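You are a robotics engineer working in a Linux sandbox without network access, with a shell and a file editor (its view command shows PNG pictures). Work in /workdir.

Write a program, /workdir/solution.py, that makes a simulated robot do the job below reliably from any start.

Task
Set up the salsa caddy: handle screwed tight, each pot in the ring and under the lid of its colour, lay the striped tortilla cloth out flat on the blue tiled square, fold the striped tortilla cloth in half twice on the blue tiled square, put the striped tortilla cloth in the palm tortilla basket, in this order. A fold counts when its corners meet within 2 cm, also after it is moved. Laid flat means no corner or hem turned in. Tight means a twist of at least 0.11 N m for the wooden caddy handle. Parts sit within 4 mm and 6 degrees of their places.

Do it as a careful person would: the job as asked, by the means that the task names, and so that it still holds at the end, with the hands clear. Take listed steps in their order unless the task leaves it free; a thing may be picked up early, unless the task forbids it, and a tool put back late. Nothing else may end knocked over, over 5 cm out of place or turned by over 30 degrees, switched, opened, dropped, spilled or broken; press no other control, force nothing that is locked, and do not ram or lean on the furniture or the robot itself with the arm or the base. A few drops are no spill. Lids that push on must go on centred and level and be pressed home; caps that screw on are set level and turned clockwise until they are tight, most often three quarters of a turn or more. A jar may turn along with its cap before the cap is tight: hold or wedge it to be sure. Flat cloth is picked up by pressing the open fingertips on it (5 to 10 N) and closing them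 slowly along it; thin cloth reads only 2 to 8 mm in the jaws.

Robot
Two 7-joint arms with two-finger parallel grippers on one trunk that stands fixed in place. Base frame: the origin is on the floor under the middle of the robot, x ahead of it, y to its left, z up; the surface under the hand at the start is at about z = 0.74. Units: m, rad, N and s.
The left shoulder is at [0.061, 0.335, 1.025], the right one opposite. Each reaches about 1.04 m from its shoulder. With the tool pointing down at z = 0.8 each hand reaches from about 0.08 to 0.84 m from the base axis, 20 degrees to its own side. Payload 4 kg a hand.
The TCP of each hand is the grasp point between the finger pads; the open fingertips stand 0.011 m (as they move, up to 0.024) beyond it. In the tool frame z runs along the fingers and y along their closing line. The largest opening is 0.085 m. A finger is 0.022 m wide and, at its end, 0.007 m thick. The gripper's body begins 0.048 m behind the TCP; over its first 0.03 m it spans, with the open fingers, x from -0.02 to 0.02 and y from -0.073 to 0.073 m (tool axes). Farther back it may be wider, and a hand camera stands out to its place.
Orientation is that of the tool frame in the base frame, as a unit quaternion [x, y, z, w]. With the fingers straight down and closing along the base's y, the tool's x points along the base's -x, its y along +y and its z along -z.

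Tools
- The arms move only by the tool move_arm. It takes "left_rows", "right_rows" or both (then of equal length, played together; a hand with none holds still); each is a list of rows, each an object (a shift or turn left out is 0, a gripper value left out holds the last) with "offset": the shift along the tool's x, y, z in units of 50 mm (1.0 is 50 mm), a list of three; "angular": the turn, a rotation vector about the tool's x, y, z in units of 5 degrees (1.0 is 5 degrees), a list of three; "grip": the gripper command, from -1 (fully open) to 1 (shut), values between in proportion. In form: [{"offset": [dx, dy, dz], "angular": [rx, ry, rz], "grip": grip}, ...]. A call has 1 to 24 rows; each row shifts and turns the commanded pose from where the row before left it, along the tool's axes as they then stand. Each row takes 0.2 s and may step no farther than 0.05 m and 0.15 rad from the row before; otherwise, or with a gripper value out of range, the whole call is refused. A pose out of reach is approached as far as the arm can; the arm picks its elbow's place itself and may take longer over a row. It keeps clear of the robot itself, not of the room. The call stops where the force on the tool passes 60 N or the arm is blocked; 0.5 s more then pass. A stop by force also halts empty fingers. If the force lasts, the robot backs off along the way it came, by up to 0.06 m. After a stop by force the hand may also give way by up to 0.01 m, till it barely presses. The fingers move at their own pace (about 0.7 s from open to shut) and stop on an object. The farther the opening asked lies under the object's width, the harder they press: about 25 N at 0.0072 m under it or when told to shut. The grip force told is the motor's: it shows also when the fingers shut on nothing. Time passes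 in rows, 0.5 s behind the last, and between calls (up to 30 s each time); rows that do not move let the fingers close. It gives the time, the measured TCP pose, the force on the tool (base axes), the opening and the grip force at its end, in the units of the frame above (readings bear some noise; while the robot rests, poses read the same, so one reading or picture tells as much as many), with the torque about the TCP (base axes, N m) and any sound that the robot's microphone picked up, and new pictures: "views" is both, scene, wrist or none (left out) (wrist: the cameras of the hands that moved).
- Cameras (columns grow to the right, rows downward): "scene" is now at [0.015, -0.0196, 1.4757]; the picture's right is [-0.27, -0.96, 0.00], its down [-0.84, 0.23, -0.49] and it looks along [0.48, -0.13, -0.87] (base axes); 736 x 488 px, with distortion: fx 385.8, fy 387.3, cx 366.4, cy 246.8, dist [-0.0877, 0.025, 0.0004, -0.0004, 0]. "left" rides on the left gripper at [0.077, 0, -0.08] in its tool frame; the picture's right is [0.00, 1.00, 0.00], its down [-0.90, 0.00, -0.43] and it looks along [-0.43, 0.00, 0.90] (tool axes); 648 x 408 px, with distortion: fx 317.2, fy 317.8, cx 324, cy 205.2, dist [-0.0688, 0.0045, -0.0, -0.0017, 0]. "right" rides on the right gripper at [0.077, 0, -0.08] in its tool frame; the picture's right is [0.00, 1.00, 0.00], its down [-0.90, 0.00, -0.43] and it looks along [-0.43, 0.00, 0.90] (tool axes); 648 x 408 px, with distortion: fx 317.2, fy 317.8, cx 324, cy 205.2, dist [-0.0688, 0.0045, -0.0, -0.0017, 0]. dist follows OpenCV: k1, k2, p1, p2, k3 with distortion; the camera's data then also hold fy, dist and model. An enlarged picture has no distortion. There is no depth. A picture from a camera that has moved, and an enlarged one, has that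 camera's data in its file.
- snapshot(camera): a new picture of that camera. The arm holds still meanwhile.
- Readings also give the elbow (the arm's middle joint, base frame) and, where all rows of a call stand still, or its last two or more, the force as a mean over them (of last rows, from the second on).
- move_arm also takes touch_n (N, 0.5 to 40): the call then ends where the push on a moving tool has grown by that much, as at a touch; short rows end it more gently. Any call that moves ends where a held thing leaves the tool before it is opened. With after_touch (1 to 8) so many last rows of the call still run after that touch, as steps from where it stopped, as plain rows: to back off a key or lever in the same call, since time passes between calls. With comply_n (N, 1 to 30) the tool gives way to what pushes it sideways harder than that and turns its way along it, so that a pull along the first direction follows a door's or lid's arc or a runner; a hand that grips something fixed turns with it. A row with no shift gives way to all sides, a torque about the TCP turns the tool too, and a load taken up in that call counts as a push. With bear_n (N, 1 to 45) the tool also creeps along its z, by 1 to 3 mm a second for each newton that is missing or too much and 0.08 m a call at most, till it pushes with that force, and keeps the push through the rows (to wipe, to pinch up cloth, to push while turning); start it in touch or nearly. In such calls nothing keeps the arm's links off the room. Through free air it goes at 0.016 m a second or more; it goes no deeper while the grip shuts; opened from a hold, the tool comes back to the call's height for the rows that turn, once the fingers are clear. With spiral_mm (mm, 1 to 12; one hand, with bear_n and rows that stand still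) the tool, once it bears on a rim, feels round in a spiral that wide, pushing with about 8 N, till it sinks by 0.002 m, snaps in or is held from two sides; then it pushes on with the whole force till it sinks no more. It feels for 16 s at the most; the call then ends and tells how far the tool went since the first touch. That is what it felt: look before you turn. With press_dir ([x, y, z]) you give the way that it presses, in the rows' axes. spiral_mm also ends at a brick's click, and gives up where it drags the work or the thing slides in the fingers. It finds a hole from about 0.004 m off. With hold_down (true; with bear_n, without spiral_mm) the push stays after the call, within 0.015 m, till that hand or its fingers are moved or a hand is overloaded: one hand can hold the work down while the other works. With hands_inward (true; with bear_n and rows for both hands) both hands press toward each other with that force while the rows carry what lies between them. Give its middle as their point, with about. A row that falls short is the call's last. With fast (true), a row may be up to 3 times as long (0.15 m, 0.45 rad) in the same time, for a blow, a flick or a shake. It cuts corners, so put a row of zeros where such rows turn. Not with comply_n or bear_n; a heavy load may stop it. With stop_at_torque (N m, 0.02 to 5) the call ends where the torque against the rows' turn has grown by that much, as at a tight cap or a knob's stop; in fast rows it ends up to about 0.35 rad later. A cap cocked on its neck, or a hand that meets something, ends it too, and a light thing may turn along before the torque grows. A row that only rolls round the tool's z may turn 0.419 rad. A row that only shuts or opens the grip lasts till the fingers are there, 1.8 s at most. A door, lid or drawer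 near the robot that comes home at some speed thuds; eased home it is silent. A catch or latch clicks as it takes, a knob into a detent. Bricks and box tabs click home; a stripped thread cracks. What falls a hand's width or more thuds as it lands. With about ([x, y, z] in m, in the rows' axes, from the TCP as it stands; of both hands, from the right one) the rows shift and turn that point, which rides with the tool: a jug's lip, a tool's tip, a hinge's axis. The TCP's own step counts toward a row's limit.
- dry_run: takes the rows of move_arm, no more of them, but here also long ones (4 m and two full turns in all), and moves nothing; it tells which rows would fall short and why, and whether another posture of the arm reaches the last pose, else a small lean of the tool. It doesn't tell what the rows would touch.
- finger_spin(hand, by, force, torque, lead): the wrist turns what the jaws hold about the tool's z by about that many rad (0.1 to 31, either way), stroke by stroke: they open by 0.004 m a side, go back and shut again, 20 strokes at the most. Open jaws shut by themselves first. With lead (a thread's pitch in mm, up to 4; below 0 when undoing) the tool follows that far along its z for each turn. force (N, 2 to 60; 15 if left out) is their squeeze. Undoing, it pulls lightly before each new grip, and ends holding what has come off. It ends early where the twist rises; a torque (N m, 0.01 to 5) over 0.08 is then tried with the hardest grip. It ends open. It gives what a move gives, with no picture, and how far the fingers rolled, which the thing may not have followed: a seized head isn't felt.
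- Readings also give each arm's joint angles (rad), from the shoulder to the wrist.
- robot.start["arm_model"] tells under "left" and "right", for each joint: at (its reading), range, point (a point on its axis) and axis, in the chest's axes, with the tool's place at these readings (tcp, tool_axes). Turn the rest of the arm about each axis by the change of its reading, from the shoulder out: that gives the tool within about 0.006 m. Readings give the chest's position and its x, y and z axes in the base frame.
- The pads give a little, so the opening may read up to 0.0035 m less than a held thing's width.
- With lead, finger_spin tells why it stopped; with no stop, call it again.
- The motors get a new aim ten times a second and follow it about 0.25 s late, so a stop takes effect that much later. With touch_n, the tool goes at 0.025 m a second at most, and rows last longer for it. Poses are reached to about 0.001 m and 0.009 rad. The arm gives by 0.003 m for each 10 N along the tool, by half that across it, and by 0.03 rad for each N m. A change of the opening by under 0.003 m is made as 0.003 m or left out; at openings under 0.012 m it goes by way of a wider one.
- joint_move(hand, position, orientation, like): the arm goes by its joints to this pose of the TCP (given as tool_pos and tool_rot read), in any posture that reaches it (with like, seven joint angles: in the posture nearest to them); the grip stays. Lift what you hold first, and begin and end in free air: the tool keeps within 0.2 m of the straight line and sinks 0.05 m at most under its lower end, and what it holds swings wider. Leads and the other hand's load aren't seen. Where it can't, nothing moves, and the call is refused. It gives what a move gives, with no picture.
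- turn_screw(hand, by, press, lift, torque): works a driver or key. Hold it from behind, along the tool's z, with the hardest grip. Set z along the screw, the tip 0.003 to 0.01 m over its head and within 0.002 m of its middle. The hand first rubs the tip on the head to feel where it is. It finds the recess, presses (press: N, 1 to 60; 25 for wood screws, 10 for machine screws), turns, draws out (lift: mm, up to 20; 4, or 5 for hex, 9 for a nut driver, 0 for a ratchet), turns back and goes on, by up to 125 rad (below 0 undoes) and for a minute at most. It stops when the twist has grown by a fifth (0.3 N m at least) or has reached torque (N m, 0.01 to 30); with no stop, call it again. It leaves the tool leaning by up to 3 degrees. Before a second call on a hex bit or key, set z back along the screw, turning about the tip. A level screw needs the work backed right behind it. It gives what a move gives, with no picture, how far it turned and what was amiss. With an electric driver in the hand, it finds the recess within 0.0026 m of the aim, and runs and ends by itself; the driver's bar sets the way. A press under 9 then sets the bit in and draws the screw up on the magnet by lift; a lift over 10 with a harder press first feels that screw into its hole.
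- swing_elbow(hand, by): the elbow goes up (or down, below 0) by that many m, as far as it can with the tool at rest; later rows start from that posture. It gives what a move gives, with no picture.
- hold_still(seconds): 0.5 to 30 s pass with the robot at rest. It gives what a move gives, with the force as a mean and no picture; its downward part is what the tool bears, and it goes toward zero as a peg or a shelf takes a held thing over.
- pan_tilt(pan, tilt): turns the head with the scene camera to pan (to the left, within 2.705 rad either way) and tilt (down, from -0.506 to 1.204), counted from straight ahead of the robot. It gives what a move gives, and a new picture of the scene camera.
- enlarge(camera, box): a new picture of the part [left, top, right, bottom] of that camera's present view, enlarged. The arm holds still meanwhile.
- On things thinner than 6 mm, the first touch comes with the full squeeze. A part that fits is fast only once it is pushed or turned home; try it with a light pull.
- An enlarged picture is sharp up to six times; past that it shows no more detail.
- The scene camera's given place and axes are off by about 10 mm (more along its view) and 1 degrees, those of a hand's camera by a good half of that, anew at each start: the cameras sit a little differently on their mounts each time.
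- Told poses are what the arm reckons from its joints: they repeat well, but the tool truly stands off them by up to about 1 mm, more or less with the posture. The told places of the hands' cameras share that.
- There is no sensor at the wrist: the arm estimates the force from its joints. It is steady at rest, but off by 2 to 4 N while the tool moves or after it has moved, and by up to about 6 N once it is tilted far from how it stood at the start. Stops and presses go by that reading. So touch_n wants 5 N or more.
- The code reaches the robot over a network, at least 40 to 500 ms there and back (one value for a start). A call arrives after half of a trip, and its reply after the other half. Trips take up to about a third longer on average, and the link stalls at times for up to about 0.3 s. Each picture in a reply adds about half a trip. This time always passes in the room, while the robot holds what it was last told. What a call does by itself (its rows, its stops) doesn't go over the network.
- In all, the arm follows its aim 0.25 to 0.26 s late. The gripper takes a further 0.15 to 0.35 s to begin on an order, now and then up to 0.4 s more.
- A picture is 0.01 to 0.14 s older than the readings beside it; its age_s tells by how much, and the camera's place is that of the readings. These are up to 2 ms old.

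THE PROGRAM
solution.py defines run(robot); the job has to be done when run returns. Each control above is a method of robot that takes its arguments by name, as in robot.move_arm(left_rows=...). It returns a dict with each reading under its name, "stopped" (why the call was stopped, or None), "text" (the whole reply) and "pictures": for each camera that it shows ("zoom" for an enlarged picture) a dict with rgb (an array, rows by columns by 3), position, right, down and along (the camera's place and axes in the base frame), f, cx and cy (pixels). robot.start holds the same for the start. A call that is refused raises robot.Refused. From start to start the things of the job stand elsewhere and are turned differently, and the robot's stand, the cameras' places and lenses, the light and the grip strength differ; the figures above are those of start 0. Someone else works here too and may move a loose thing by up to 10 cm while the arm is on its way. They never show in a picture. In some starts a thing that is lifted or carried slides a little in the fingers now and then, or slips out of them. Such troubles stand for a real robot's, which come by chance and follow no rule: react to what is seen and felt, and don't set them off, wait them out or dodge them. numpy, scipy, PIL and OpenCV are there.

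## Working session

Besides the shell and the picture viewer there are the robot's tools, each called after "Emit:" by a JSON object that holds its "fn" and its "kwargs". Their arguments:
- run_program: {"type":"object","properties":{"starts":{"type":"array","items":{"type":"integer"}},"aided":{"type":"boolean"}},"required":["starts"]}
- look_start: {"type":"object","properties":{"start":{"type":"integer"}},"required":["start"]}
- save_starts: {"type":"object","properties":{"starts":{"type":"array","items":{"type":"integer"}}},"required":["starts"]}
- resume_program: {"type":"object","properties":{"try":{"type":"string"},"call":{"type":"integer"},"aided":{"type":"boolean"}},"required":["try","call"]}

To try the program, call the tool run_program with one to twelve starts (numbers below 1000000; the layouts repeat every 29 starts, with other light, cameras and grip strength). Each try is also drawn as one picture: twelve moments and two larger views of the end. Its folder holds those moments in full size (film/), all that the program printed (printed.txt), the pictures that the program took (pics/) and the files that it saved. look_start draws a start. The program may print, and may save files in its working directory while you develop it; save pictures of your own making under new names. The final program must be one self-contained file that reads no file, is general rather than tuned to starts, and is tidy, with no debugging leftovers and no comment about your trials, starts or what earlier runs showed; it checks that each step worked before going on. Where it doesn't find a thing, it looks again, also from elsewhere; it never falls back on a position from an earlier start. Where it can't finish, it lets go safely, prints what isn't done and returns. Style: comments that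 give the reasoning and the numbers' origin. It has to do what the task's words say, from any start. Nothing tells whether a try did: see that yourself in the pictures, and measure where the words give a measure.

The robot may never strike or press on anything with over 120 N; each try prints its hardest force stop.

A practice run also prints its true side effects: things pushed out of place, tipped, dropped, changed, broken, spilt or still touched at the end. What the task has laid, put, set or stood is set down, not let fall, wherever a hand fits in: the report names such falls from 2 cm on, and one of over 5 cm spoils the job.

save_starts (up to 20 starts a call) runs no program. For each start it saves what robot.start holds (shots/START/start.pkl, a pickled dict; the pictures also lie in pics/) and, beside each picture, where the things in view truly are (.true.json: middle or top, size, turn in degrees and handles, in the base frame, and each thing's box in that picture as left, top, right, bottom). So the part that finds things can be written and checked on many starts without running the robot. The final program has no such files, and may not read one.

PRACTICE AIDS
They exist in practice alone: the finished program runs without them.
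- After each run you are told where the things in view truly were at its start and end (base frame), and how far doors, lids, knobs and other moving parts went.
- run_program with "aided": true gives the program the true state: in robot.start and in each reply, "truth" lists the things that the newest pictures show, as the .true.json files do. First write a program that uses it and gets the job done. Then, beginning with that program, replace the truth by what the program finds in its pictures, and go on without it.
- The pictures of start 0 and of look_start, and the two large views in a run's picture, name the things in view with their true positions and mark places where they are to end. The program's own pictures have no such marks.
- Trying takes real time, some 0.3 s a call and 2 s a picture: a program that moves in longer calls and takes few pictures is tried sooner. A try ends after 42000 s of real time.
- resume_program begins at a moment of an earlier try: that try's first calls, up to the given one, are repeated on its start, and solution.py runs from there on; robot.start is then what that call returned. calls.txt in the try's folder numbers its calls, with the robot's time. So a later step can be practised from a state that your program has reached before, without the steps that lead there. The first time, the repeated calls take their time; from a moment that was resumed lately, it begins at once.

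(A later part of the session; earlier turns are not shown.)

```bash
cd /workdir/dev && wc -l src/*.py && cat src/00_head.py src/10_camera.py src/20_motion.py
```

```text
  145 src/00_head.py
  148 src/10_camera.py
  210 src/20_motion.py
  224 src/30_parts.py
  293 src/40_caddy.py
  205 src/50_sheet.py
  150 src/55_grip.py
  314 src/60_cloth.py
   53 src/90_main.py
 1742 total
"""Set up the salsa caddy, then spread, fold and put away the tortilla cloth."""
import functools
import itertools

import cv2
import numpy as np
from scipy import ndimage
from scipy.optimize import least_squares
from scipy.spatial.transform import Rotation

cv2.setNumThreads(1)

TABLE = 0.74                # height of the work top, from the task
UP = np.array([0.0, 0.0, 1.0])
HANDS = ("left", "right")
SIDE = {"left": 1, "right": -1}


class Trouble(Exception):
    """A step did not work; the message says what was seen or felt."""


class Slipped(Trouble):
    """What a hand held has left it."""


# ---------------------------------------------------------------- geometry

def unit(v):
    v = np.asarray(v, float)
    return v / np.maximum(np.linalg.norm(v, axis=-1, keepdims=True), 1e-12)


def dist(a, b):
    """Distance in the plane of the table."""
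    return float(np.hypot(a[0] - b[0], a[1] - b[1]))


def heading(v):
    return float(np.arctan2(v[1], v[0]))


def toward(angle):
    return np.array([np.cos(angle), np.sin(angle)])


def wrap(angle, period=2 * np.pi):
    return (angle + period / 2) % period - period / 2


def above(xy, height):
    """The point that stands `height` over the table at xy."""
    xy = np.asarray(xy, float)[..., :2]
    return np.concatenate([xy, np.full(xy.shape[:-1] + (1,), TABLE + height)], axis=-1)


def turned(rotvec):
    return Rotation.from_rotvec(rotvec).as_matrix()


def rotvec_of(matrix):
    return Rotation.from_matrix(matrix).as_rotvec()


def swing(a, b):
    """Rotation vector of the shortest turn that takes direction a to b."""
    axis = np.cross(a, b)
    return unit(axis) * np.arctan2(np.linalg.norm(axis), np.dot(a, b))


class Frame:
    """A place and a turn on the table."""

    def __init__(self, centre, yaw=0.0):
        self.centre, self.yaw = np.array(centre[:2], float), float(yaw)
        self.axes = np.array([toward(yaw), toward(yaw + np.pi / 2)])

    def world(self, local):
        return self.centre + np.asarray(local, float) @ self.axes

    def local(self, point):
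        return (np.asarray(point, float)[..., :2] - self.centre) @ self.axes.T


class Chart:
    """A map of a part of the table: rows run along the frame's x, columns along its y."""

    def __init__(self, frame, x_range, y_range, cell):
        self.frame, self.cell = frame, cell
        self.origin = np.array([x_range[0], y_range[0]])
        grid = np.meshgrid(np.arange(*x_range, cell), np.arange(*y_range, cell), indexing="ij")
        self.xy = frame.world(np.stack(grid, axis=-1)).astype(np.float32)

    def point(self, row_col):
        return self.frame.world(self.origin + np.asarray(row_col, float) * self.cell)

    def index(self, point):
        return (self.frame.local(point) - self.origin) / self.cell

    def read(self, layer, points):
        """Values of a layer of this chart at points of the table; 0 outside it."""
        where = np.moveaxis(self.index(points), -1, 0)
        return ndimage.map_coordinates(layer.astype(np.float32, copy=False), where, order=1)


def disc(radius):
    return cv2.getStructuringElement(cv2.MORPH_ELLIPSE, (2 * radius + 1, 2 * radius + 1))


def opened(mask, radius):
    return cv2.morphologyEx(mask.astype(np.uint8), cv2.MORPH_OPEN, disc(radius)) > 0


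def closed(mask, radius):
    return cv2.morphologyEx(mask.astype(np.uint8), cv2.MORPH_CLOSE, disc(radius)) > 0


def grown(mask, radius):
    return cv2.dilate(mask.astype(np.uint8), disc(radius)) > 0


def main_blob(mask, weight=None):
    """The connected part of a mask that holds the most weight (the most cells, if none)."""
    labels, count = ndimage.label(mask)
    if count == 0:
        return mask
    sums = ndimage.sum(mask if weight is None else weight, labels, np.arange(1, count + 1))
    return labels == 1 + np.argmax(sums)


def outline(mask):
    """(row, column) points round the largest blob of a mask."""
    contours, _ = cv2.findContours(mask.astype(np.uint8), cv2.RETR_EXTERNAL, cv2.CHAIN_APPROX_NONE)
    return max(contours, key=cv2.contourArea)[:, 0, ::-1]


def bounding_box(points, near_yaw=0.0):
    """Smallest rectangle round points: its frame (within 45 degrees of near_yaw) and its sides."""
    _, _, angle = cv2.minAreaRect(np.asarray(points * 1000, np.float32))
    frame = Frame((0, 0), near_yaw + wrap(np.radians(angle) - near_yaw, np.pi / 2))
    local = frame.local(points)
    low, high = local.min(axis=0), local.max(axis=0)
    return Frame(frame.world((low + high) / 2), frame.yaw), high - low


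# ---------------------------------------------------------------- cameras

# What the open fingers hide of a hand camera's picture (left half, pixels; the right half
# mirrors it), with room for the camera sitting 6 mm off its place.
FINGER_OUTLINE = np.array([[0, 328], [70, 322], [155, 238], [222, 238], [236, 320], [208, 408], [0, 408]])
WOOD = np.array([1.0, 0.8, 0.56], np.float32)   # the table's colour, as measured; white is then about 1.2


def balanced(rgb):
    """The picture with its exposure and colour cast taken out: the bare table is the grey card."""
    pixels = rgb[::3, ::3].reshape(-1, 3).astype(np.float32)
    red, green, blue = pixels.T
    wood = (red > 1.08 * green) & (red < 1.6 * green) & (green > 1.15 * blue) & (green < 1.9 * blue) & (green > 70)
    gain = WOOD / np.median(pixels[wood], axis=0) if wood.mean() > 0.02 else 0.6 / pixels.mean()
    return rgb * np.float32(gain)


class View:
    """A picture and the camera that took it. `mount` corrects the told pose of the camera:
    a shift and a rotation vector, both in the camera's own axes."""

    def __init__(self, picture, camera, mount=np.zeros(6)):
        self.picture, self.camera = picture, camera
        u, _, vt = np.linalg.svd(np.array([picture["right"], picture["down"], picture["along"]]).T)
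        self.pos = np.asarray(picture["position"]) + u @ vt @ mount[:3]
        self.rot = u @ vt @ turned(mount[3:6])
        self.focal = np.array([picture["f"], picture.get("fy", picture["f"])])
        self.middle = np.array([picture["cx"], picture["cy"]]) - 0.5    # from pixel edges to centres
        self.lens = np.asarray(picture.get("dist", np.zeros(5)), float)

    def rgb(self):
        return balanced(self.picture["rgb"])

    def free(self):
        """1 where the picture is clear of its border and of the hand's own fingers."""
        free = np.zeros(self.rgb.shape[:2], np.float32)
        free[2:-2, 2:-2] = 1
        if self.camera != "scene":
            mirrored = FINGER_OUTLINE * [-1, 1] + [free.shape[1], 0]
            cv2.fillPoly(free, [FINGER_OUTLINE, mirrored], 0)
        return free

    def project(self, points):
        local = (np.asarray(points) - self.pos) @ self.rot
        depth = np.maximum(local[..., 2], 1e-3)
        x, y = local[..., 0] / depth, local[..., 1] / depth
        k1, k2, p1, p2, k3 = self.lens
        r2 = np.minimum(x * x + y * y, 3.0)     # the polynomial is void outside the picture
        radial = 1 + r2 * (k1 + r2 * (k2 + r2 * k3))
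        bent = (x * radial + 2 * p1 * x * y + p2 * (r2 + 2 * x * x),
                y * radial + 2 * p2 * x * y + p1 * (r2 + 2 * y * y))
        return np.stack(bent, axis=-1) * self.focal + self.middle

    def at_pixels(self, pixels, image=None):
        """Bilinear samples of the picture (or of a layer made from it); 0 outside it."""
        image = self.rgb if image is None else image
        grid = np.clip(pixels, -9, 9999).astype(np.float32).reshape(len(pixels), -1, 2)
        return cv2.remap(image, grid, None, cv2.INTER_LINEAR).reshape(pixels.shape[:-1] + image.shape[2:])

    def shows(self, pixels):
        return self.at_pixels(pixels, self.free) > 0.99

    def draw(self, chart, height=0.0, image=None):
        """The chart as this picture shows it at a height over the table, and where it shows it."""
        pixels = self.project(above(chart.xy, height))
        return self.at_pixels(pixels, image), self.shows(pixels)


# ---------------------------------------------------------------- the tiled square

SQUARE = 0.35               # side of the tiled square: three by three tiles with a star each
TILE = SQUARE / 3
STARS = np.array(list(itertools.product((-TILE, 0, TILE), repeat=2)))


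def find_square(view):
    """Rough frame of the tiled square: the one large blue patch on the table."""
    chart = Chart(Frame((0, 0)), (0.1, 1.1), (-0.7, 0.7), 0.004)
    rgb, seen = view.draw(chart)
    red, green, blue = np.moveaxis(rgb, -1, 0)
    for blueness in (1.25, 1.05, 0.9):      # floor and walls in a wide view upset the grey card
        mask = seen & (blue > blueness * red + 0.015) & (green > (0.65 + 0.3 * blueness) * red)
        labels, count = ndimage.label(opened(closed(mask, 3), 12))
        for label in range(1, count + 1):
            frame, sides = bounding_box(chart.xy[labels == label])
            if np.all(np.abs(sides - SQUARE) < 0.04):
                return frame
    return None


def star_pixels(view, square):
    """Which of the nine stars the picture shows, and at which pixels."""
    cell, half, search = 0.001, 37, 55
    angles = np.arange(8) * np.pi / 4
    points = np.where(np.arange(8) % 2, 13.4, 35.0)[:, None] * toward(angles).T     # mm, as printed
    fine = np.zeros((8 * (2 * half + 1),) * 2, np.float32)
    cv2.fillPoly(fine, [np.round((points + half + 0.5) * 8 * 16 - 8).astype(np.int32)], 1, shift=4)
    pattern = cv2.resize(fine, None, fx=1 / 8, fy=1 / 8, interpolation=cv2.INTER_AREA)
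    found, pixels = [], []
    for number, star in enumerate(STARS):
        span = (-(half + search) * cell, (half + search + 0.5) * cell)
        chart = Chart(Frame(square.world(star), square.yaw), span, span, cell)
        rgb, seen = view.draw(chart)
        light = np.log(rgb[..., 1] + 0.04)
        light -= cv2.GaussianBlur(light, (0, 0), 5)        # takes out the arms' shadows
        match = cv2.matchTemplate(light, pattern - cv2.GaussianBlur(pattern, (0, 0), 5), cv2.TM_CCOEFF_NORMED)
        row, col = np.unravel_index(np.argmax(match[1:-1, 1:-1]), match[2:, 2:].shape)
        near = match[row:row + 3, col:col + 3]
        tips = np.round(points + (row, col) + half + 1).astype(int)
        if near[1, 1] < 0.75 or not seen[tips[:, 0], tips[:, 1]].all():
            continue
        shift = [(a - c) / (2 * (a - 2 * b + c)) for a, b, c in (near[:, 1], near[1])]
        found.append(number)
        pixels.append(view.project(above(chart.point(np.add((row, col), shift) + half + 1), 0)))
    return np.array(found, int), np.reshape(pixels, (-1, 2))


def calibrate(views, square):
    """Fit the square's frame and each camera's mount to the stars in the views.
    A hand's mount comes out because it looks from sides that lie half a turn apart."""
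    cameras = ("scene",) + HANDS
    # How far the task says things are off: the head's mount 10 mm and 1 degree, the hands' a good
    # half of that, and each arm as a whole (the last three of a camera's nine numbers) 1 mm.
    spread = np.concatenate([np.repeat([0.01 * scale, 0.018 * scale, 0.001], 3) for scale in (1, 0.6, 0.6)])

    def unpack(x):
        return Frame(x[:2], x[2]), dict(zip(cameras, x[3:].reshape(3, 9)))

    def misfit(x):
        frame, mounts = unpack(x)
        errors = [(View(view.picture, view.camera, mounts[view.camera])
                   .project(above(frame.world(STARS[found]), 0) + mounts[view.camera][6:]) - pixels).ravel()
                  for view, (found, pixels) in zip(views, sightings)]
        return np.concatenate(errors + [0.5 * x[3:] / spread])

    x = np.concatenate([square.centre, [square.yaw], np.zeros(27)])
    for _ in range(3):
        square, mounts = unpack(x)
        sightings = [star_pixels(View(view.picture, view.camera, mounts[view.camera]), square) for view in views]
        x = least_squares(misfit, x, loss="soft_l1", f_scale=2.0, x_scale=0.01).x
    errors = misfit(x)[:-len(spread)]
    if len(errors) < 40 or np.median(np.abs(errors)) > 2:       # a good fit leaves under 1 pixel
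        raise Trouble("the stars of the tiled square were not made out")
    return unpack(x)


# ---------------------------------------------------------------- arms

OPEN = 0.085                # largest opening of a gripper
ROW_TIME = 0.2
CAMERA_AT = np.array([0.077, 0.0, -0.08])       # a hand's camera, in its tool frame
SHOULDER = {hand: np.array([0.06, 0.33 * SIDE[hand], 1.025]) for hand in HANDS}
WRIST_BACK = 0.31           # from the TCP back to the wrist's bend (arm_model)
WRIST_RANGE = (0.26, 0.725)     # from the shoulder: the elbow's ends give 0.243 and 0.735


def pointing_down(yaw, lean=(0, 0, 0)):
    """Tool orientation with the fingers down and closing across the direction `yaw`. The camera
    stands on the side opposite to `yaw` and looks that way. `lean` is a further rotation vector."""
    return turned(lean) @ turned(yaw * UP) @ np.diag([-1.0, 1.0, -1.0])


def fingertips(opening):
    """How far the fingertips stand beyond the TCP: they swing on 57 mm links, from 0.024 m shut
    to 0.011 m open."""
    return 0.024 - 0.057 + np.sqrt(0.057 ** 2 - ((opening - 0.012) / 2) ** 2)


def yaw_and_lean(rot):
    lean = swing(-UP, rot[:, 2])
    return heading(-(turned(-lean) @ rot)[:, 0]), lean


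def wrist_turn(hand, pos, yaw):
    """About how far from the middle of its range (+-3.05) the last joint stands at this yaw."""
    return wrap(yaw - np.pi - heading(np.asarray(pos)[:2] - SHOULDER[hand][:2]))


def within_reach(hand, place, rot, carried=(0, 0, 0), level_jaws=False):
    """The pose that has the tool's point `carried` at `place`, leaning from `rot` only as far as
    the arm's reach demands. With level_jaws it leans about the closing line, so that both
    fingertips stay at one height."""
    axis = rot[:, 1] if level_jaws else unit(np.cross(place - SHOULDER[hand], UP))
    angles = np.arange(-90, 91) * 0.01
    rots = turned(angles[:, None] * axis) @ rot
    reach = np.linalg.norm(place - rots @ np.add(carried, (0, 0, WRIST_BACK)) - SHOULDER[hand], axis=1)
    best = rots[np.argmin(1000 * np.abs(reach - np.clip(reach, *WRIST_RANGE)) + np.abs(angles))]
    return place - best @ carried, best


def reaching(hand, pos, yaw, lean=(0, 0, 0)):
    return within_reach(hand, pos, pointing_down(yaw, lean))


def looking(hand, eye, yaw=np.pi, lean=(0, 0, 0)):
    """The pose that puts the hand's camera at `eye`. Tipped by 0.25 rad, the part of its picture
    that the fingers leave free is centred on what lies straight below; `lean` turns it from there."""
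    return within_reach(hand, eye, pointing_down(yaw, lean) @ turned([0, 0.25, 0]), CAMERA_AT)


class Leg:
    """One straight stretch of a move. poses: {hand: (position, orientation) or None to stay};
    opening: of those hands' jaws, set at once, or (from, to) to go there evenly."""

    def __init__(self, poses, speed=0.22, opening=None, rows=1):
        self.poses, self.speed, self.opening, self.rows = poses, speed, opening, rows


class Rig:
    """The robot's controls, in terms of poses in the base frame."""

    def __init__(self, robot):
        self.robot, self.state = robot, robot.start
        self.mounts = {camera: np.zeros(6) for camera in ("scene",) + HANDS}
        self.head = robot.start["pictures"].get("scene")

    def call(self, control, **arguments):
        try:
            reply = getattr(self.robot, control)(**arguments)
        except self.robot.Refused as refusal:
            raise Trouble(f"{control} was refused: {refusal}") from None
        if "left_tool_pos" in reply:
            self.state = reply
        return reply

    def pos(self, hand):
        return np.array(self.state[f"{hand}_tool_pos"])

    def rot(self, hand):
        return Rotation.from_quat(self.state[f"{hand}_tool_rot"]).as_matrix()

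    def opening(self, hand):
        return self.state[f"{hand}_opening"]

    def force(self, hand):
        return np.array(self.state.get(f"{hand}_mean force", self.state[f"{hand}_ft_force"]))

    def shifted(self, hand, shift):
        return self.pos(hand) + shift, self.rot(hand)

    def raised(self, hand, height):
        """The present pose, moved up to `height` over the table if it is lower."""
        return self.shifted(hand, UP * max(0.0, TABLE + height - self.pos(hand)[2]))

    def rows(self, legs):
        """The rows of move_arm for these legs. Position, yaw and lean change evenly, and the yaw
        goes the way round that stays within the last joint's range."""
        hands = [hand for hand in HANDS if any(hand in leg.poses for leg in legs)]
        rows, now = {hand: [] for hand in hands}, {}
        for hand in hands:
            pos, (yaw, lean) = self.pos(hand), yaw_and_lean(self.rot(hand))
            by_joint = np.pi + heading(pos - SHOULDER[hand]) - SIDE[hand] * self.state[f"{hand}_joint angles"][6]
            now[hand] = np.concatenate([pos, [by_joint + wrap(yaw - by_joint)], lean])
        for leg in legs:
            goal, count = dict(now), leg.rows
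            for hand, pose in leg.poses.items():
                if pose is None:
                    continue
                yaw, lean = yaw_and_lean(pose[1])
                middle = np.pi + heading(pose[0] - SHOULDER[hand])
                yaw = now[hand][3] + wrap(yaw - now[hand][3])
                if abs(yaw - middle) > np.pi and abs(yaw - now[hand][3]) > 0.3:
                    yaw = middle + wrap(yaw - middle)
                goal[hand] = np.concatenate([pose[0], [yaw], lean])
                change = goal[hand] - now[hand]
                # The wrist keeps to the speed too: a quick lean swings the elbow, and the tool strays.
                way = max(np.linalg.norm(change[:3]), WRIST_BACK * np.linalg.norm(change[4:]))
                count = max(count, way / (leg.speed * ROW_TIME), np.linalg.norm(change[3:]) / 0.13)     # 0.15 rad is allowed
            count = int(np.ceil(count))
            for hand in hands:
                steps = np.linspace(now[hand], goal[hand], count + 1)
                for number, (a, b) in enumerate(zip(steps, steps[1:]), 1):
                    rot = pointing_down(a[3], a[4:])
                    row = {"offset": (rot.T @ (b[:3] - a[:3]) / 0.05).tolist(),
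                           "angular": (rotvec_of(rot.T @ pointing_down(b[3], b[4:])) / np.radians(5)).tolist()}
                    if leg.opening is not None and hand in leg.poses:
                        first, last = np.broadcast_to(leg.opening, 2)
                        width = first + (last - first) * number / count
                        row["grip"] = float(np.clip(1 - 2 * width / OPEN, -1, 1))
                    rows[hand].append(row)
            now = goal
        return rows

    def move(self, *legs, **options):
        """Run the legs. Returns whether a stop that was asked for (touch_n, stop_at_torque)
        ended them; any other stop, or a pose out of reach, raises Trouble."""
        rows = self.rows(legs)
        for first in range(0, len(next(iter(rows.values()))), 24):
            reply = self.call("move_arm", **{f"{hand}_rows": part[first:first + 24] for hand, part in rows.items()},
                              **options)
            if reply["stopped"] and "asked" in reply["stopped"]:
                return True
            if reply["stopped"]:
                raise (Slipped if "left the tool" in reply["stopped"] else Trouble)(reply["stopped"])
            if "out of reach" in reply["text"]:
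                raise Trouble("a pose was out of reach")
        return False

    def go(self, hand, pose=None, speed=0.22, opening=None, rows=1, **options):
        return self.move(Leg({hand: pose}, speed, opening, rows), **options)

    def can_move(self, *legs):
        """Whether the arms can follow these legs (at most 24 rows are asked about, spread evenly)."""
        merged = {}
        for hand, rows in self.rows(legs).items():
            merged[f"{hand}_rows"] = []
            for group in np.array_split(np.arange(len(rows)), min(24, len(rows))):
                shift, rot = np.zeros(3), np.eye(3)
                for number in group:
                    shift = shift + rot @ rows[number]["offset"]
                    rot = rot @ turned(np.radians(5) * np.array(rows[number]["angular"]))
                merged[f"{hand}_rows"].append({"offset": shift.tolist(),
                                               "angular": (rotvec_of(rot) / np.radians(5)).tolist()})
        return "would fall short" not in self.call("dry_run", **merged)["text"]

    def home(self, hand):
        """High up beside the work, the elbow straight up, the last joint in mid-range."""
        if self.pos(hand)[2] < TABLE + 0.22:
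            self.go(hand, reaching(hand, above(self.pos(hand), 0.24), *yaw_and_lean(self.rot(hand))))
        self.call("joint_move", hand=hand, position=[0.46, 0.40 * SIDE[hand], TABLE + 0.31],
                  orientation=Rotation.from_matrix(pointing_down(np.pi)).as_quat().tolist(),
                  like=[-0.17, 0.27, 0.0, 1.55, 0.0, 1.3, 0.17])

    def unwind(self, hand):
        """Work close to the shoulder winds the first joints up toward their ends; undo that."""
        angles = self.state[f"{hand}_joint angles"]
        if abs(angles[0]) > 1.5 or abs(angles[2]) > 0.7:
            self.home(hand)

    def snap(self, camera):
        return View(self.call("snapshot", camera=camera)["pictures"][camera], camera, self.mounts[camera])

    def look(self, poses):
        """Take the open hands to these poses; returns their cameras' views."""
        self.move(Leg(poses, opening=OPEN))
        return [self.snap(hand) for hand in poses]

    def look_from(self, hand, xy, height, yaw=np.pi, lean=(0, 0, 0)):
        return self.look({hand: looking(hand, above(xy, height), yaw, lean)})[0]

    def turn_head(self, xy):
        """Aim the scene camera, which stands 0.74 m over the table, at a point on it."""
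        tilt = min(np.arctan2(0.74, np.hypot(*xy[:2])), 1.2)
        self.head = self.call("pan_tilt", pan=heading(xy), tilt=float(tilt))["pictures"]["scene"]
        return View(self.head, "scene", self.mounts["scene"])

    def zoom(self, xy, radius):
        """The scene camera's enlarged view of the table within `radius` of xy."""
        ring = above(xy[:2] + radius * toward(np.arange(8) * np.pi / 4).T, 0.02)
        pixels = View(self.head, "scene", self.mounts["scene"]).project(ring)
        size = np.array(self.head["rgb"].shape[1::-1])
        low, high = np.clip(pixels.min(axis=0), 0, size - 60), np.clip(pixels.max(axis=0), 60, size)
        box = [int(value) for value in (*low, *high)]
        return View(self.call("enlarge", camera="scene", box=box)["pictures"]["zoom"], "scene", self.mounts["scene"])
```

```bash
cd /workdir/dev && cat src/30_parts.py
```

```text
# ---------------------------------------------------------------- seeing the caddy's parts

COLOURS = ("red", "green", "white")
RIM = 0.029                 # pots, lids and rings all have a rim of this radius, to 1 mm
# The circles (radius, height over the foot) that outline each part, measured in pictures. Of pots
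# and rings only the top edge counts: their glazed walls mirror the table and have no clear outline.
PROFILE = {"pot": [(0.0286, 0.042)],
           "lid": [(0.0293, 0.008), (0.0293, 0.006), (0.007, 0.03)],
           "ring": [(0.0297, 0.012)],
           "handle": [(0.014, 0.0), (0.014, 0.112), (0.011, 0.12), (0.005, 0.124)]}
PLATE = 0.018               # thickness of the stone base
SEAT = {"ring": PLATE, "pot": PLATE, "lid": PLATE + 0.036}      # each foot's height; a lid's plug is 6 mm deep
BASE_RADIUS = 0.098
RING_CIRCLE = 0.0643        # from the stud to the middle of each ring
BOARD = 0.008               # thickness of the prep board
UPRIGHT = (0.01, 0.01, 30, 1, 1)        # trust in a guess whose height and tilt are known


def tint(rgb, colour):
    """How strongly each pixel has a part's colour: 0.25 to 0.8 on the part, 0 on the table."""
    red, green, blue = np.moveaxis(rgb, -1, 0)
    if colour == "red":
        strength = red - np.maximum(green, blue) - np.abs(green - blue)
    elif colour == "green":
        strength = 2 * (green - np.maximum(0.85 * red, 1.2 * blue))
    elif colour == "white":
        strength = rgb.min(axis=-1) - 0.7 * np.ptp(rgb, axis=-1) - 0.15
    else:       # brown: redder than the table, however dark, but yellower or darker than the red glaze
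        redder = np.clip((0.75 * red - green) / (red + 0.1) * 6, 0, 0.7)
        strength = redder * np.clip((0.25 - tint(rgb, "red")) * 8, 0, 1) * (blue < green + 0.25 * (red - green))
    return np.maximum(strength, 0)


class Part:
    """A turned part: the middle of its foot and its axis. `support` is the share of its outline
    that the pictures bore out."""

    def __init__(self, kind, colour, foot, axis=UP, support=0.0):
        self.kind, self.colour, self.support = kind, colour, support
        self.foot, self.axis = np.array(foot, float), np.array(axis, float)

    def __str__(self):
        return f"{self.colour} {self.kind}"

    @property
    def tilt(self):
        return np.linalg.norm(swing(UP, self.axis))

    def at(self, height):
        return self.foot + height * self.axis

    def points(self):
        circle = OUTWARD @ turned(swing(UP, self.axis))[:, :2].T
        return np.concatenate([self.at(height) + radius * circle for radius, height in PROFILE[self.kind]])

    def layer(self, view):
        """A picture in which this part is bright against what lies round it."""
        layer = tint(view.rgb, self.colour)
        if self.kind == "pot" and self.colour != "white":
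            # Red salsa may reach the brim of either pot, and highlights on the brim have no colour.
            layer = np.maximum(layer, tint(view.rgb, "red")) + view.rgb[..., COLOURS.index(self.colour)] / 2
        return layer


OUTWARD = toward(np.arange(60) * 2 * np.pi / 60).T


def edges_near(view, layer, points, reach):
    """For each outward direction in the picture: which of the points lies farthest that way,
    the pixel within `reach` of it where the layer falls most steeply, and that pixel's weight
    (NaN where it can't be seen)."""
    pixels = view.project(points)
    farthest = np.argmax(pixels @ OUTWARD.T, axis=0)
    steps = np.arange(-reach - 1.5, reach + 1.6, 0.25)
    probes = pixels[farthest, None] + steps[:, None] * OUTWARD[:, None]
    fall = -ndimage.gaussian_filter1d(view.at_pixels(probes, layer), 3.5, axis=1, order=1, mode="nearest")
    best = (np.arange(len(OUTWARD)), np.argmax(fall * np.exp(-0.5 * (steps / reach) ** 4), axis=1))
    weight = np.where(view.shows(probes).all(axis=1), np.clip(fall[best] / 0.015, 0, 1), np.nan)
    return farthest, probes[best], weight


def fit_part(views, guess, reaches=(0.007, 0.004, 0.003, 0.002), trust=(0.01, 0.01, 0.01, 0.002, 0.002)):
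    """Fit a part's place and tilt to its outline in the views, searching ever closer. `trust`
    weighs the guess's x, y, z and two tilts against one point of the outline."""
    views = [view for view in views if view.shows(view.project(guess.points())).mean() > 0.4]
    if not views:
        return Part(guess.kind, guess.colour, guess.foot, guess.axis)
    layers = [guess.layer(view) for view in views]
    scales = [np.linalg.norm(guess.foot - view.pos) / view.focal[0] for view in views]      # m a pixel

    def part_of(x):
        return Part(guess.kind, guess.colour, x[:3], unit([x[3], x[4], 1]))

    def misfit(x):
        points = part_of(x).points()
        return np.concatenate([np.sum((view.project(points[farthest]) - found) * OUTWARD, axis=1) * scale
                               for view, scale, (farthest, found, _) in zip(views, scales, edges)])

    def robust_misfit(x):
        capped = np.tanh(misfit(x) * 3 / reach) * reach / 3
        return np.concatenate([np.nan_to_num(weight) * capped, (x - start) * trust])

    start = x = np.concatenate([guess.foot, guess.axis[:2] / guess.axis[2]])
    for reach in reaches:
        edges = [edges_near(view, layer, part_of(x).points(), reach / scale)
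                 for view, layer, scale in zip(views, layers, scales)]
        weight = np.concatenate([edge[2] for edge in edges])
        x = least_squares(robust_misfit, x, x_scale=[1, 1, 1, 30, 30], ftol=1e-3, method="lm").x
    part = part_of(x)
    part.support = np.nansum(weight * (np.abs(misfit(x)) < 0.001)) / max(np.isfinite(weight).sum(), 40)
    return part


def sweep(views, chart, colour, heights):
    """For each height, the mean over the views of a colour's strength on the chart."""
    layers = [tint(view.rgb, colour) for view in views]
    for height in heights:
        drawn = [view.draw(chart, height, layer) for view, layer in zip(views, layers)]
        count = sum(seen.astype(np.float32) for _, seen in drawn)
        yield sum(layer * seen for layer, seen in drawn) / np.maximum(count, 1.5)


def find_rims(views, chart, colour):
    """Centres of the rims of one colour on a chart, the clearest first. A rim stands still from
    view to view, and so stays sharp in their mean, only in the plane of its own height."""
    reach = int(RIM / chart.cell) + 4
    radius = np.hypot(*np.mgrid[-reach:reach + 1, -reach:reach + 1]) * chart.cell
    inner, outer = np.abs(radius - RIM + 0.002) < 0.002, np.abs(radius - RIM - 0.0035) < 0.0025
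    kernel = np.float32(inner / inner.sum() - outer / outer.sum())
    heights = np.arange(0.008, 0.07, 0.008)
    scores = [cv2.filter2D(np.minimum(mean, 0.6), -1, kernel) for mean in sweep(views, chart, colour, heights)]
    level, score = np.argmax(scores, axis=0), np.max(scores, axis=0)
    rims = []
    while len(rims) < 4 and score.max() > 0.1:      # true rims score 0.14 to 0.55
        peak = np.unravel_index(np.argmax(score), score.shape)
        rims.append(above(chart.xy[peak], heights[level[peak]]))
        score[np.linalg.norm(chart.xy - chart.xy[peak], axis=-1) < 1.7 * RIM] = 0
    return rims


def fit_leaning(views, kind, colour, rim):
    """The pot or lid that has this rim. It may lean on the board's edge, so leaning guesses are
    tried too unless the level one fits well."""
    best = None
    for lean in [(0, 0), *0.3 * OUTWARD[::10]]:
        axis = unit([*lean, 1])
        part = fit_part(views, Part(kind, colour, rim - PROFILE[kind][0][1] * axis, axis))
        best = part if best is None or part.support > best.support else best
        if best.support > 0.8:
            break
    return best


def find_handle(views, chart):
    """The upright handle: the one place that is brown at every height, from every side."""
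    score = np.mean(list(sweep(views, chart, "brown", (0.03, 0.06, 0.09, 0.12))), axis=0)
    score = cv2.GaussianBlur(score, (0, 0), 0.004 / chart.cell)
    return fit_part(views, Part("handle", "brown", above(chart.xy[np.unravel_index(np.argmax(score), score.shape)], BOARD)),
                    (0.012, 0.007, 0.004, 0.003, 0.002), (0.01, 0.01, 0.01, 1, 1))


def seated(part):
    """Whether a ring, pot or lid on the base is level and at its height, to the task's 4 mm and
    6 degrees. Ring and pot then centre what is in them."""
    return abs(part.foot[2] - TABLE - SEAT[part.kind]) < 0.004 and part.tilt < np.radians(6)


class Layout:
    """Where the caddy's parts are, from a set of views. By colour, `tops` holds the topmost part at
    each ring and `rings` the middle of its floor; `loose` holds the other parts by (kind, colour).
    A lid on a pot has nearly the pot's outline, so `lidded` tells on which one was set."""

    def __init__(self, views, chart, lidded):
        rims = {colour: find_rims(views, chart, colour) for colour in COLOURS}
        # The base is where three rims, one of each colour, lie evenly round a middle.
        three = min(itertools.product(*rims.values()), key=unevenness, default=None)
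        if three is None or unevenness(three) > 0.015:
            raise Trouble("the base's three rings were not seen")
        self.tops, self.loose = {}, {}
        for colour, on_base in zip(COLOURS, three):
            for rim in rims[colour]:
                if rim is not on_base:
                    part = fit_leaning(views, "pot" if rim[2] > TABLE + 0.03 else "lid", colour, rim)
                    # Salsa up to the brim of another pot looks like a red rim too.
                    filling = colour == "red" and any(dist(rim, other) < 0.01 for other in rims["green"] + rims["white"])
                    if part.support > 0.45 and not (filling and part.support < 0.8):
                        self.loose.setdefault((part.kind, colour), part)
            kind = "ring" if on_base[2] < TABLE + 0.045 else "pot"      # their rims: 0.03 and 0.06 m high
            if kind == "pot" and colour in lidded and ("lid", colour) not in self.loose:
                kind = "lid"
            for later in list(SEAT)[list(SEAT).index(kind) + 1:]:
                if (later, colour) not in self.loose:
                    raise Trouble(f"the {colour} {later} was not seen")
            self.tops[colour] = (fit_part(views, Part(kind, colour, above(on_base, PLATE)), trust=UPRIGHT)
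                                 if kind == "ring" else fit_leaning(views, kind, colour, on_base))
        self.handle = find_handle(views, chart)
        if self.handle.support < 0.4:
            raise Trouble("the handle was not seen standing")
        self.rings = {colour: above(top.at(PROFILE[top.kind][0][1]), PLATE) for colour, top in self.tops.items()}
        self.stud = np.mean(list(self.rings.values()), axis=0)
        self.handle_on = dist(self.handle.foot, self.stud) < 0.008
        # A ring hidden under a part that sits askew lies a third of a turn from a well seen one.
        anchor = heading(max(self.tops.values(), key=seated).foot - self.handle.foot)
        thirds = above(self.handle.foot[:2] + RING_CIRCLE * toward(anchor + np.arange(3) * 2 * np.pi / 3).T, PLATE)
        for colour, top in self.tops.items():
            if not seated(top) and top.support > 0.65:
                self.loose[top.kind, colour] = top
                self.rings[colour] = min(thirds, key=lambda third: dist(third, top.foot))

    def obstacles(self, but):
        """(place, radius, height of the top) of the base and all pots and lids but one."""
        things = [(self.stud, BASE_RADIUS, PLATE + 0.014)]
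        for part in [*self.tops.values(), *self.loose.values()]:
            if part is not but:
                top = part.points()[:, 2].max() - TABLE
                things.append((part.at(0.03), RIM if top > 0.04 else RIM / 2, top))    # a low lid: its knob
        return things


def unevenness(three):
    """How far three points are from lying as the base's rings do."""
    return max(abs(dist(a, b) - np.sqrt(3) * RING_CIRCLE) for a, b in itertools.combinations(three, 2))
```

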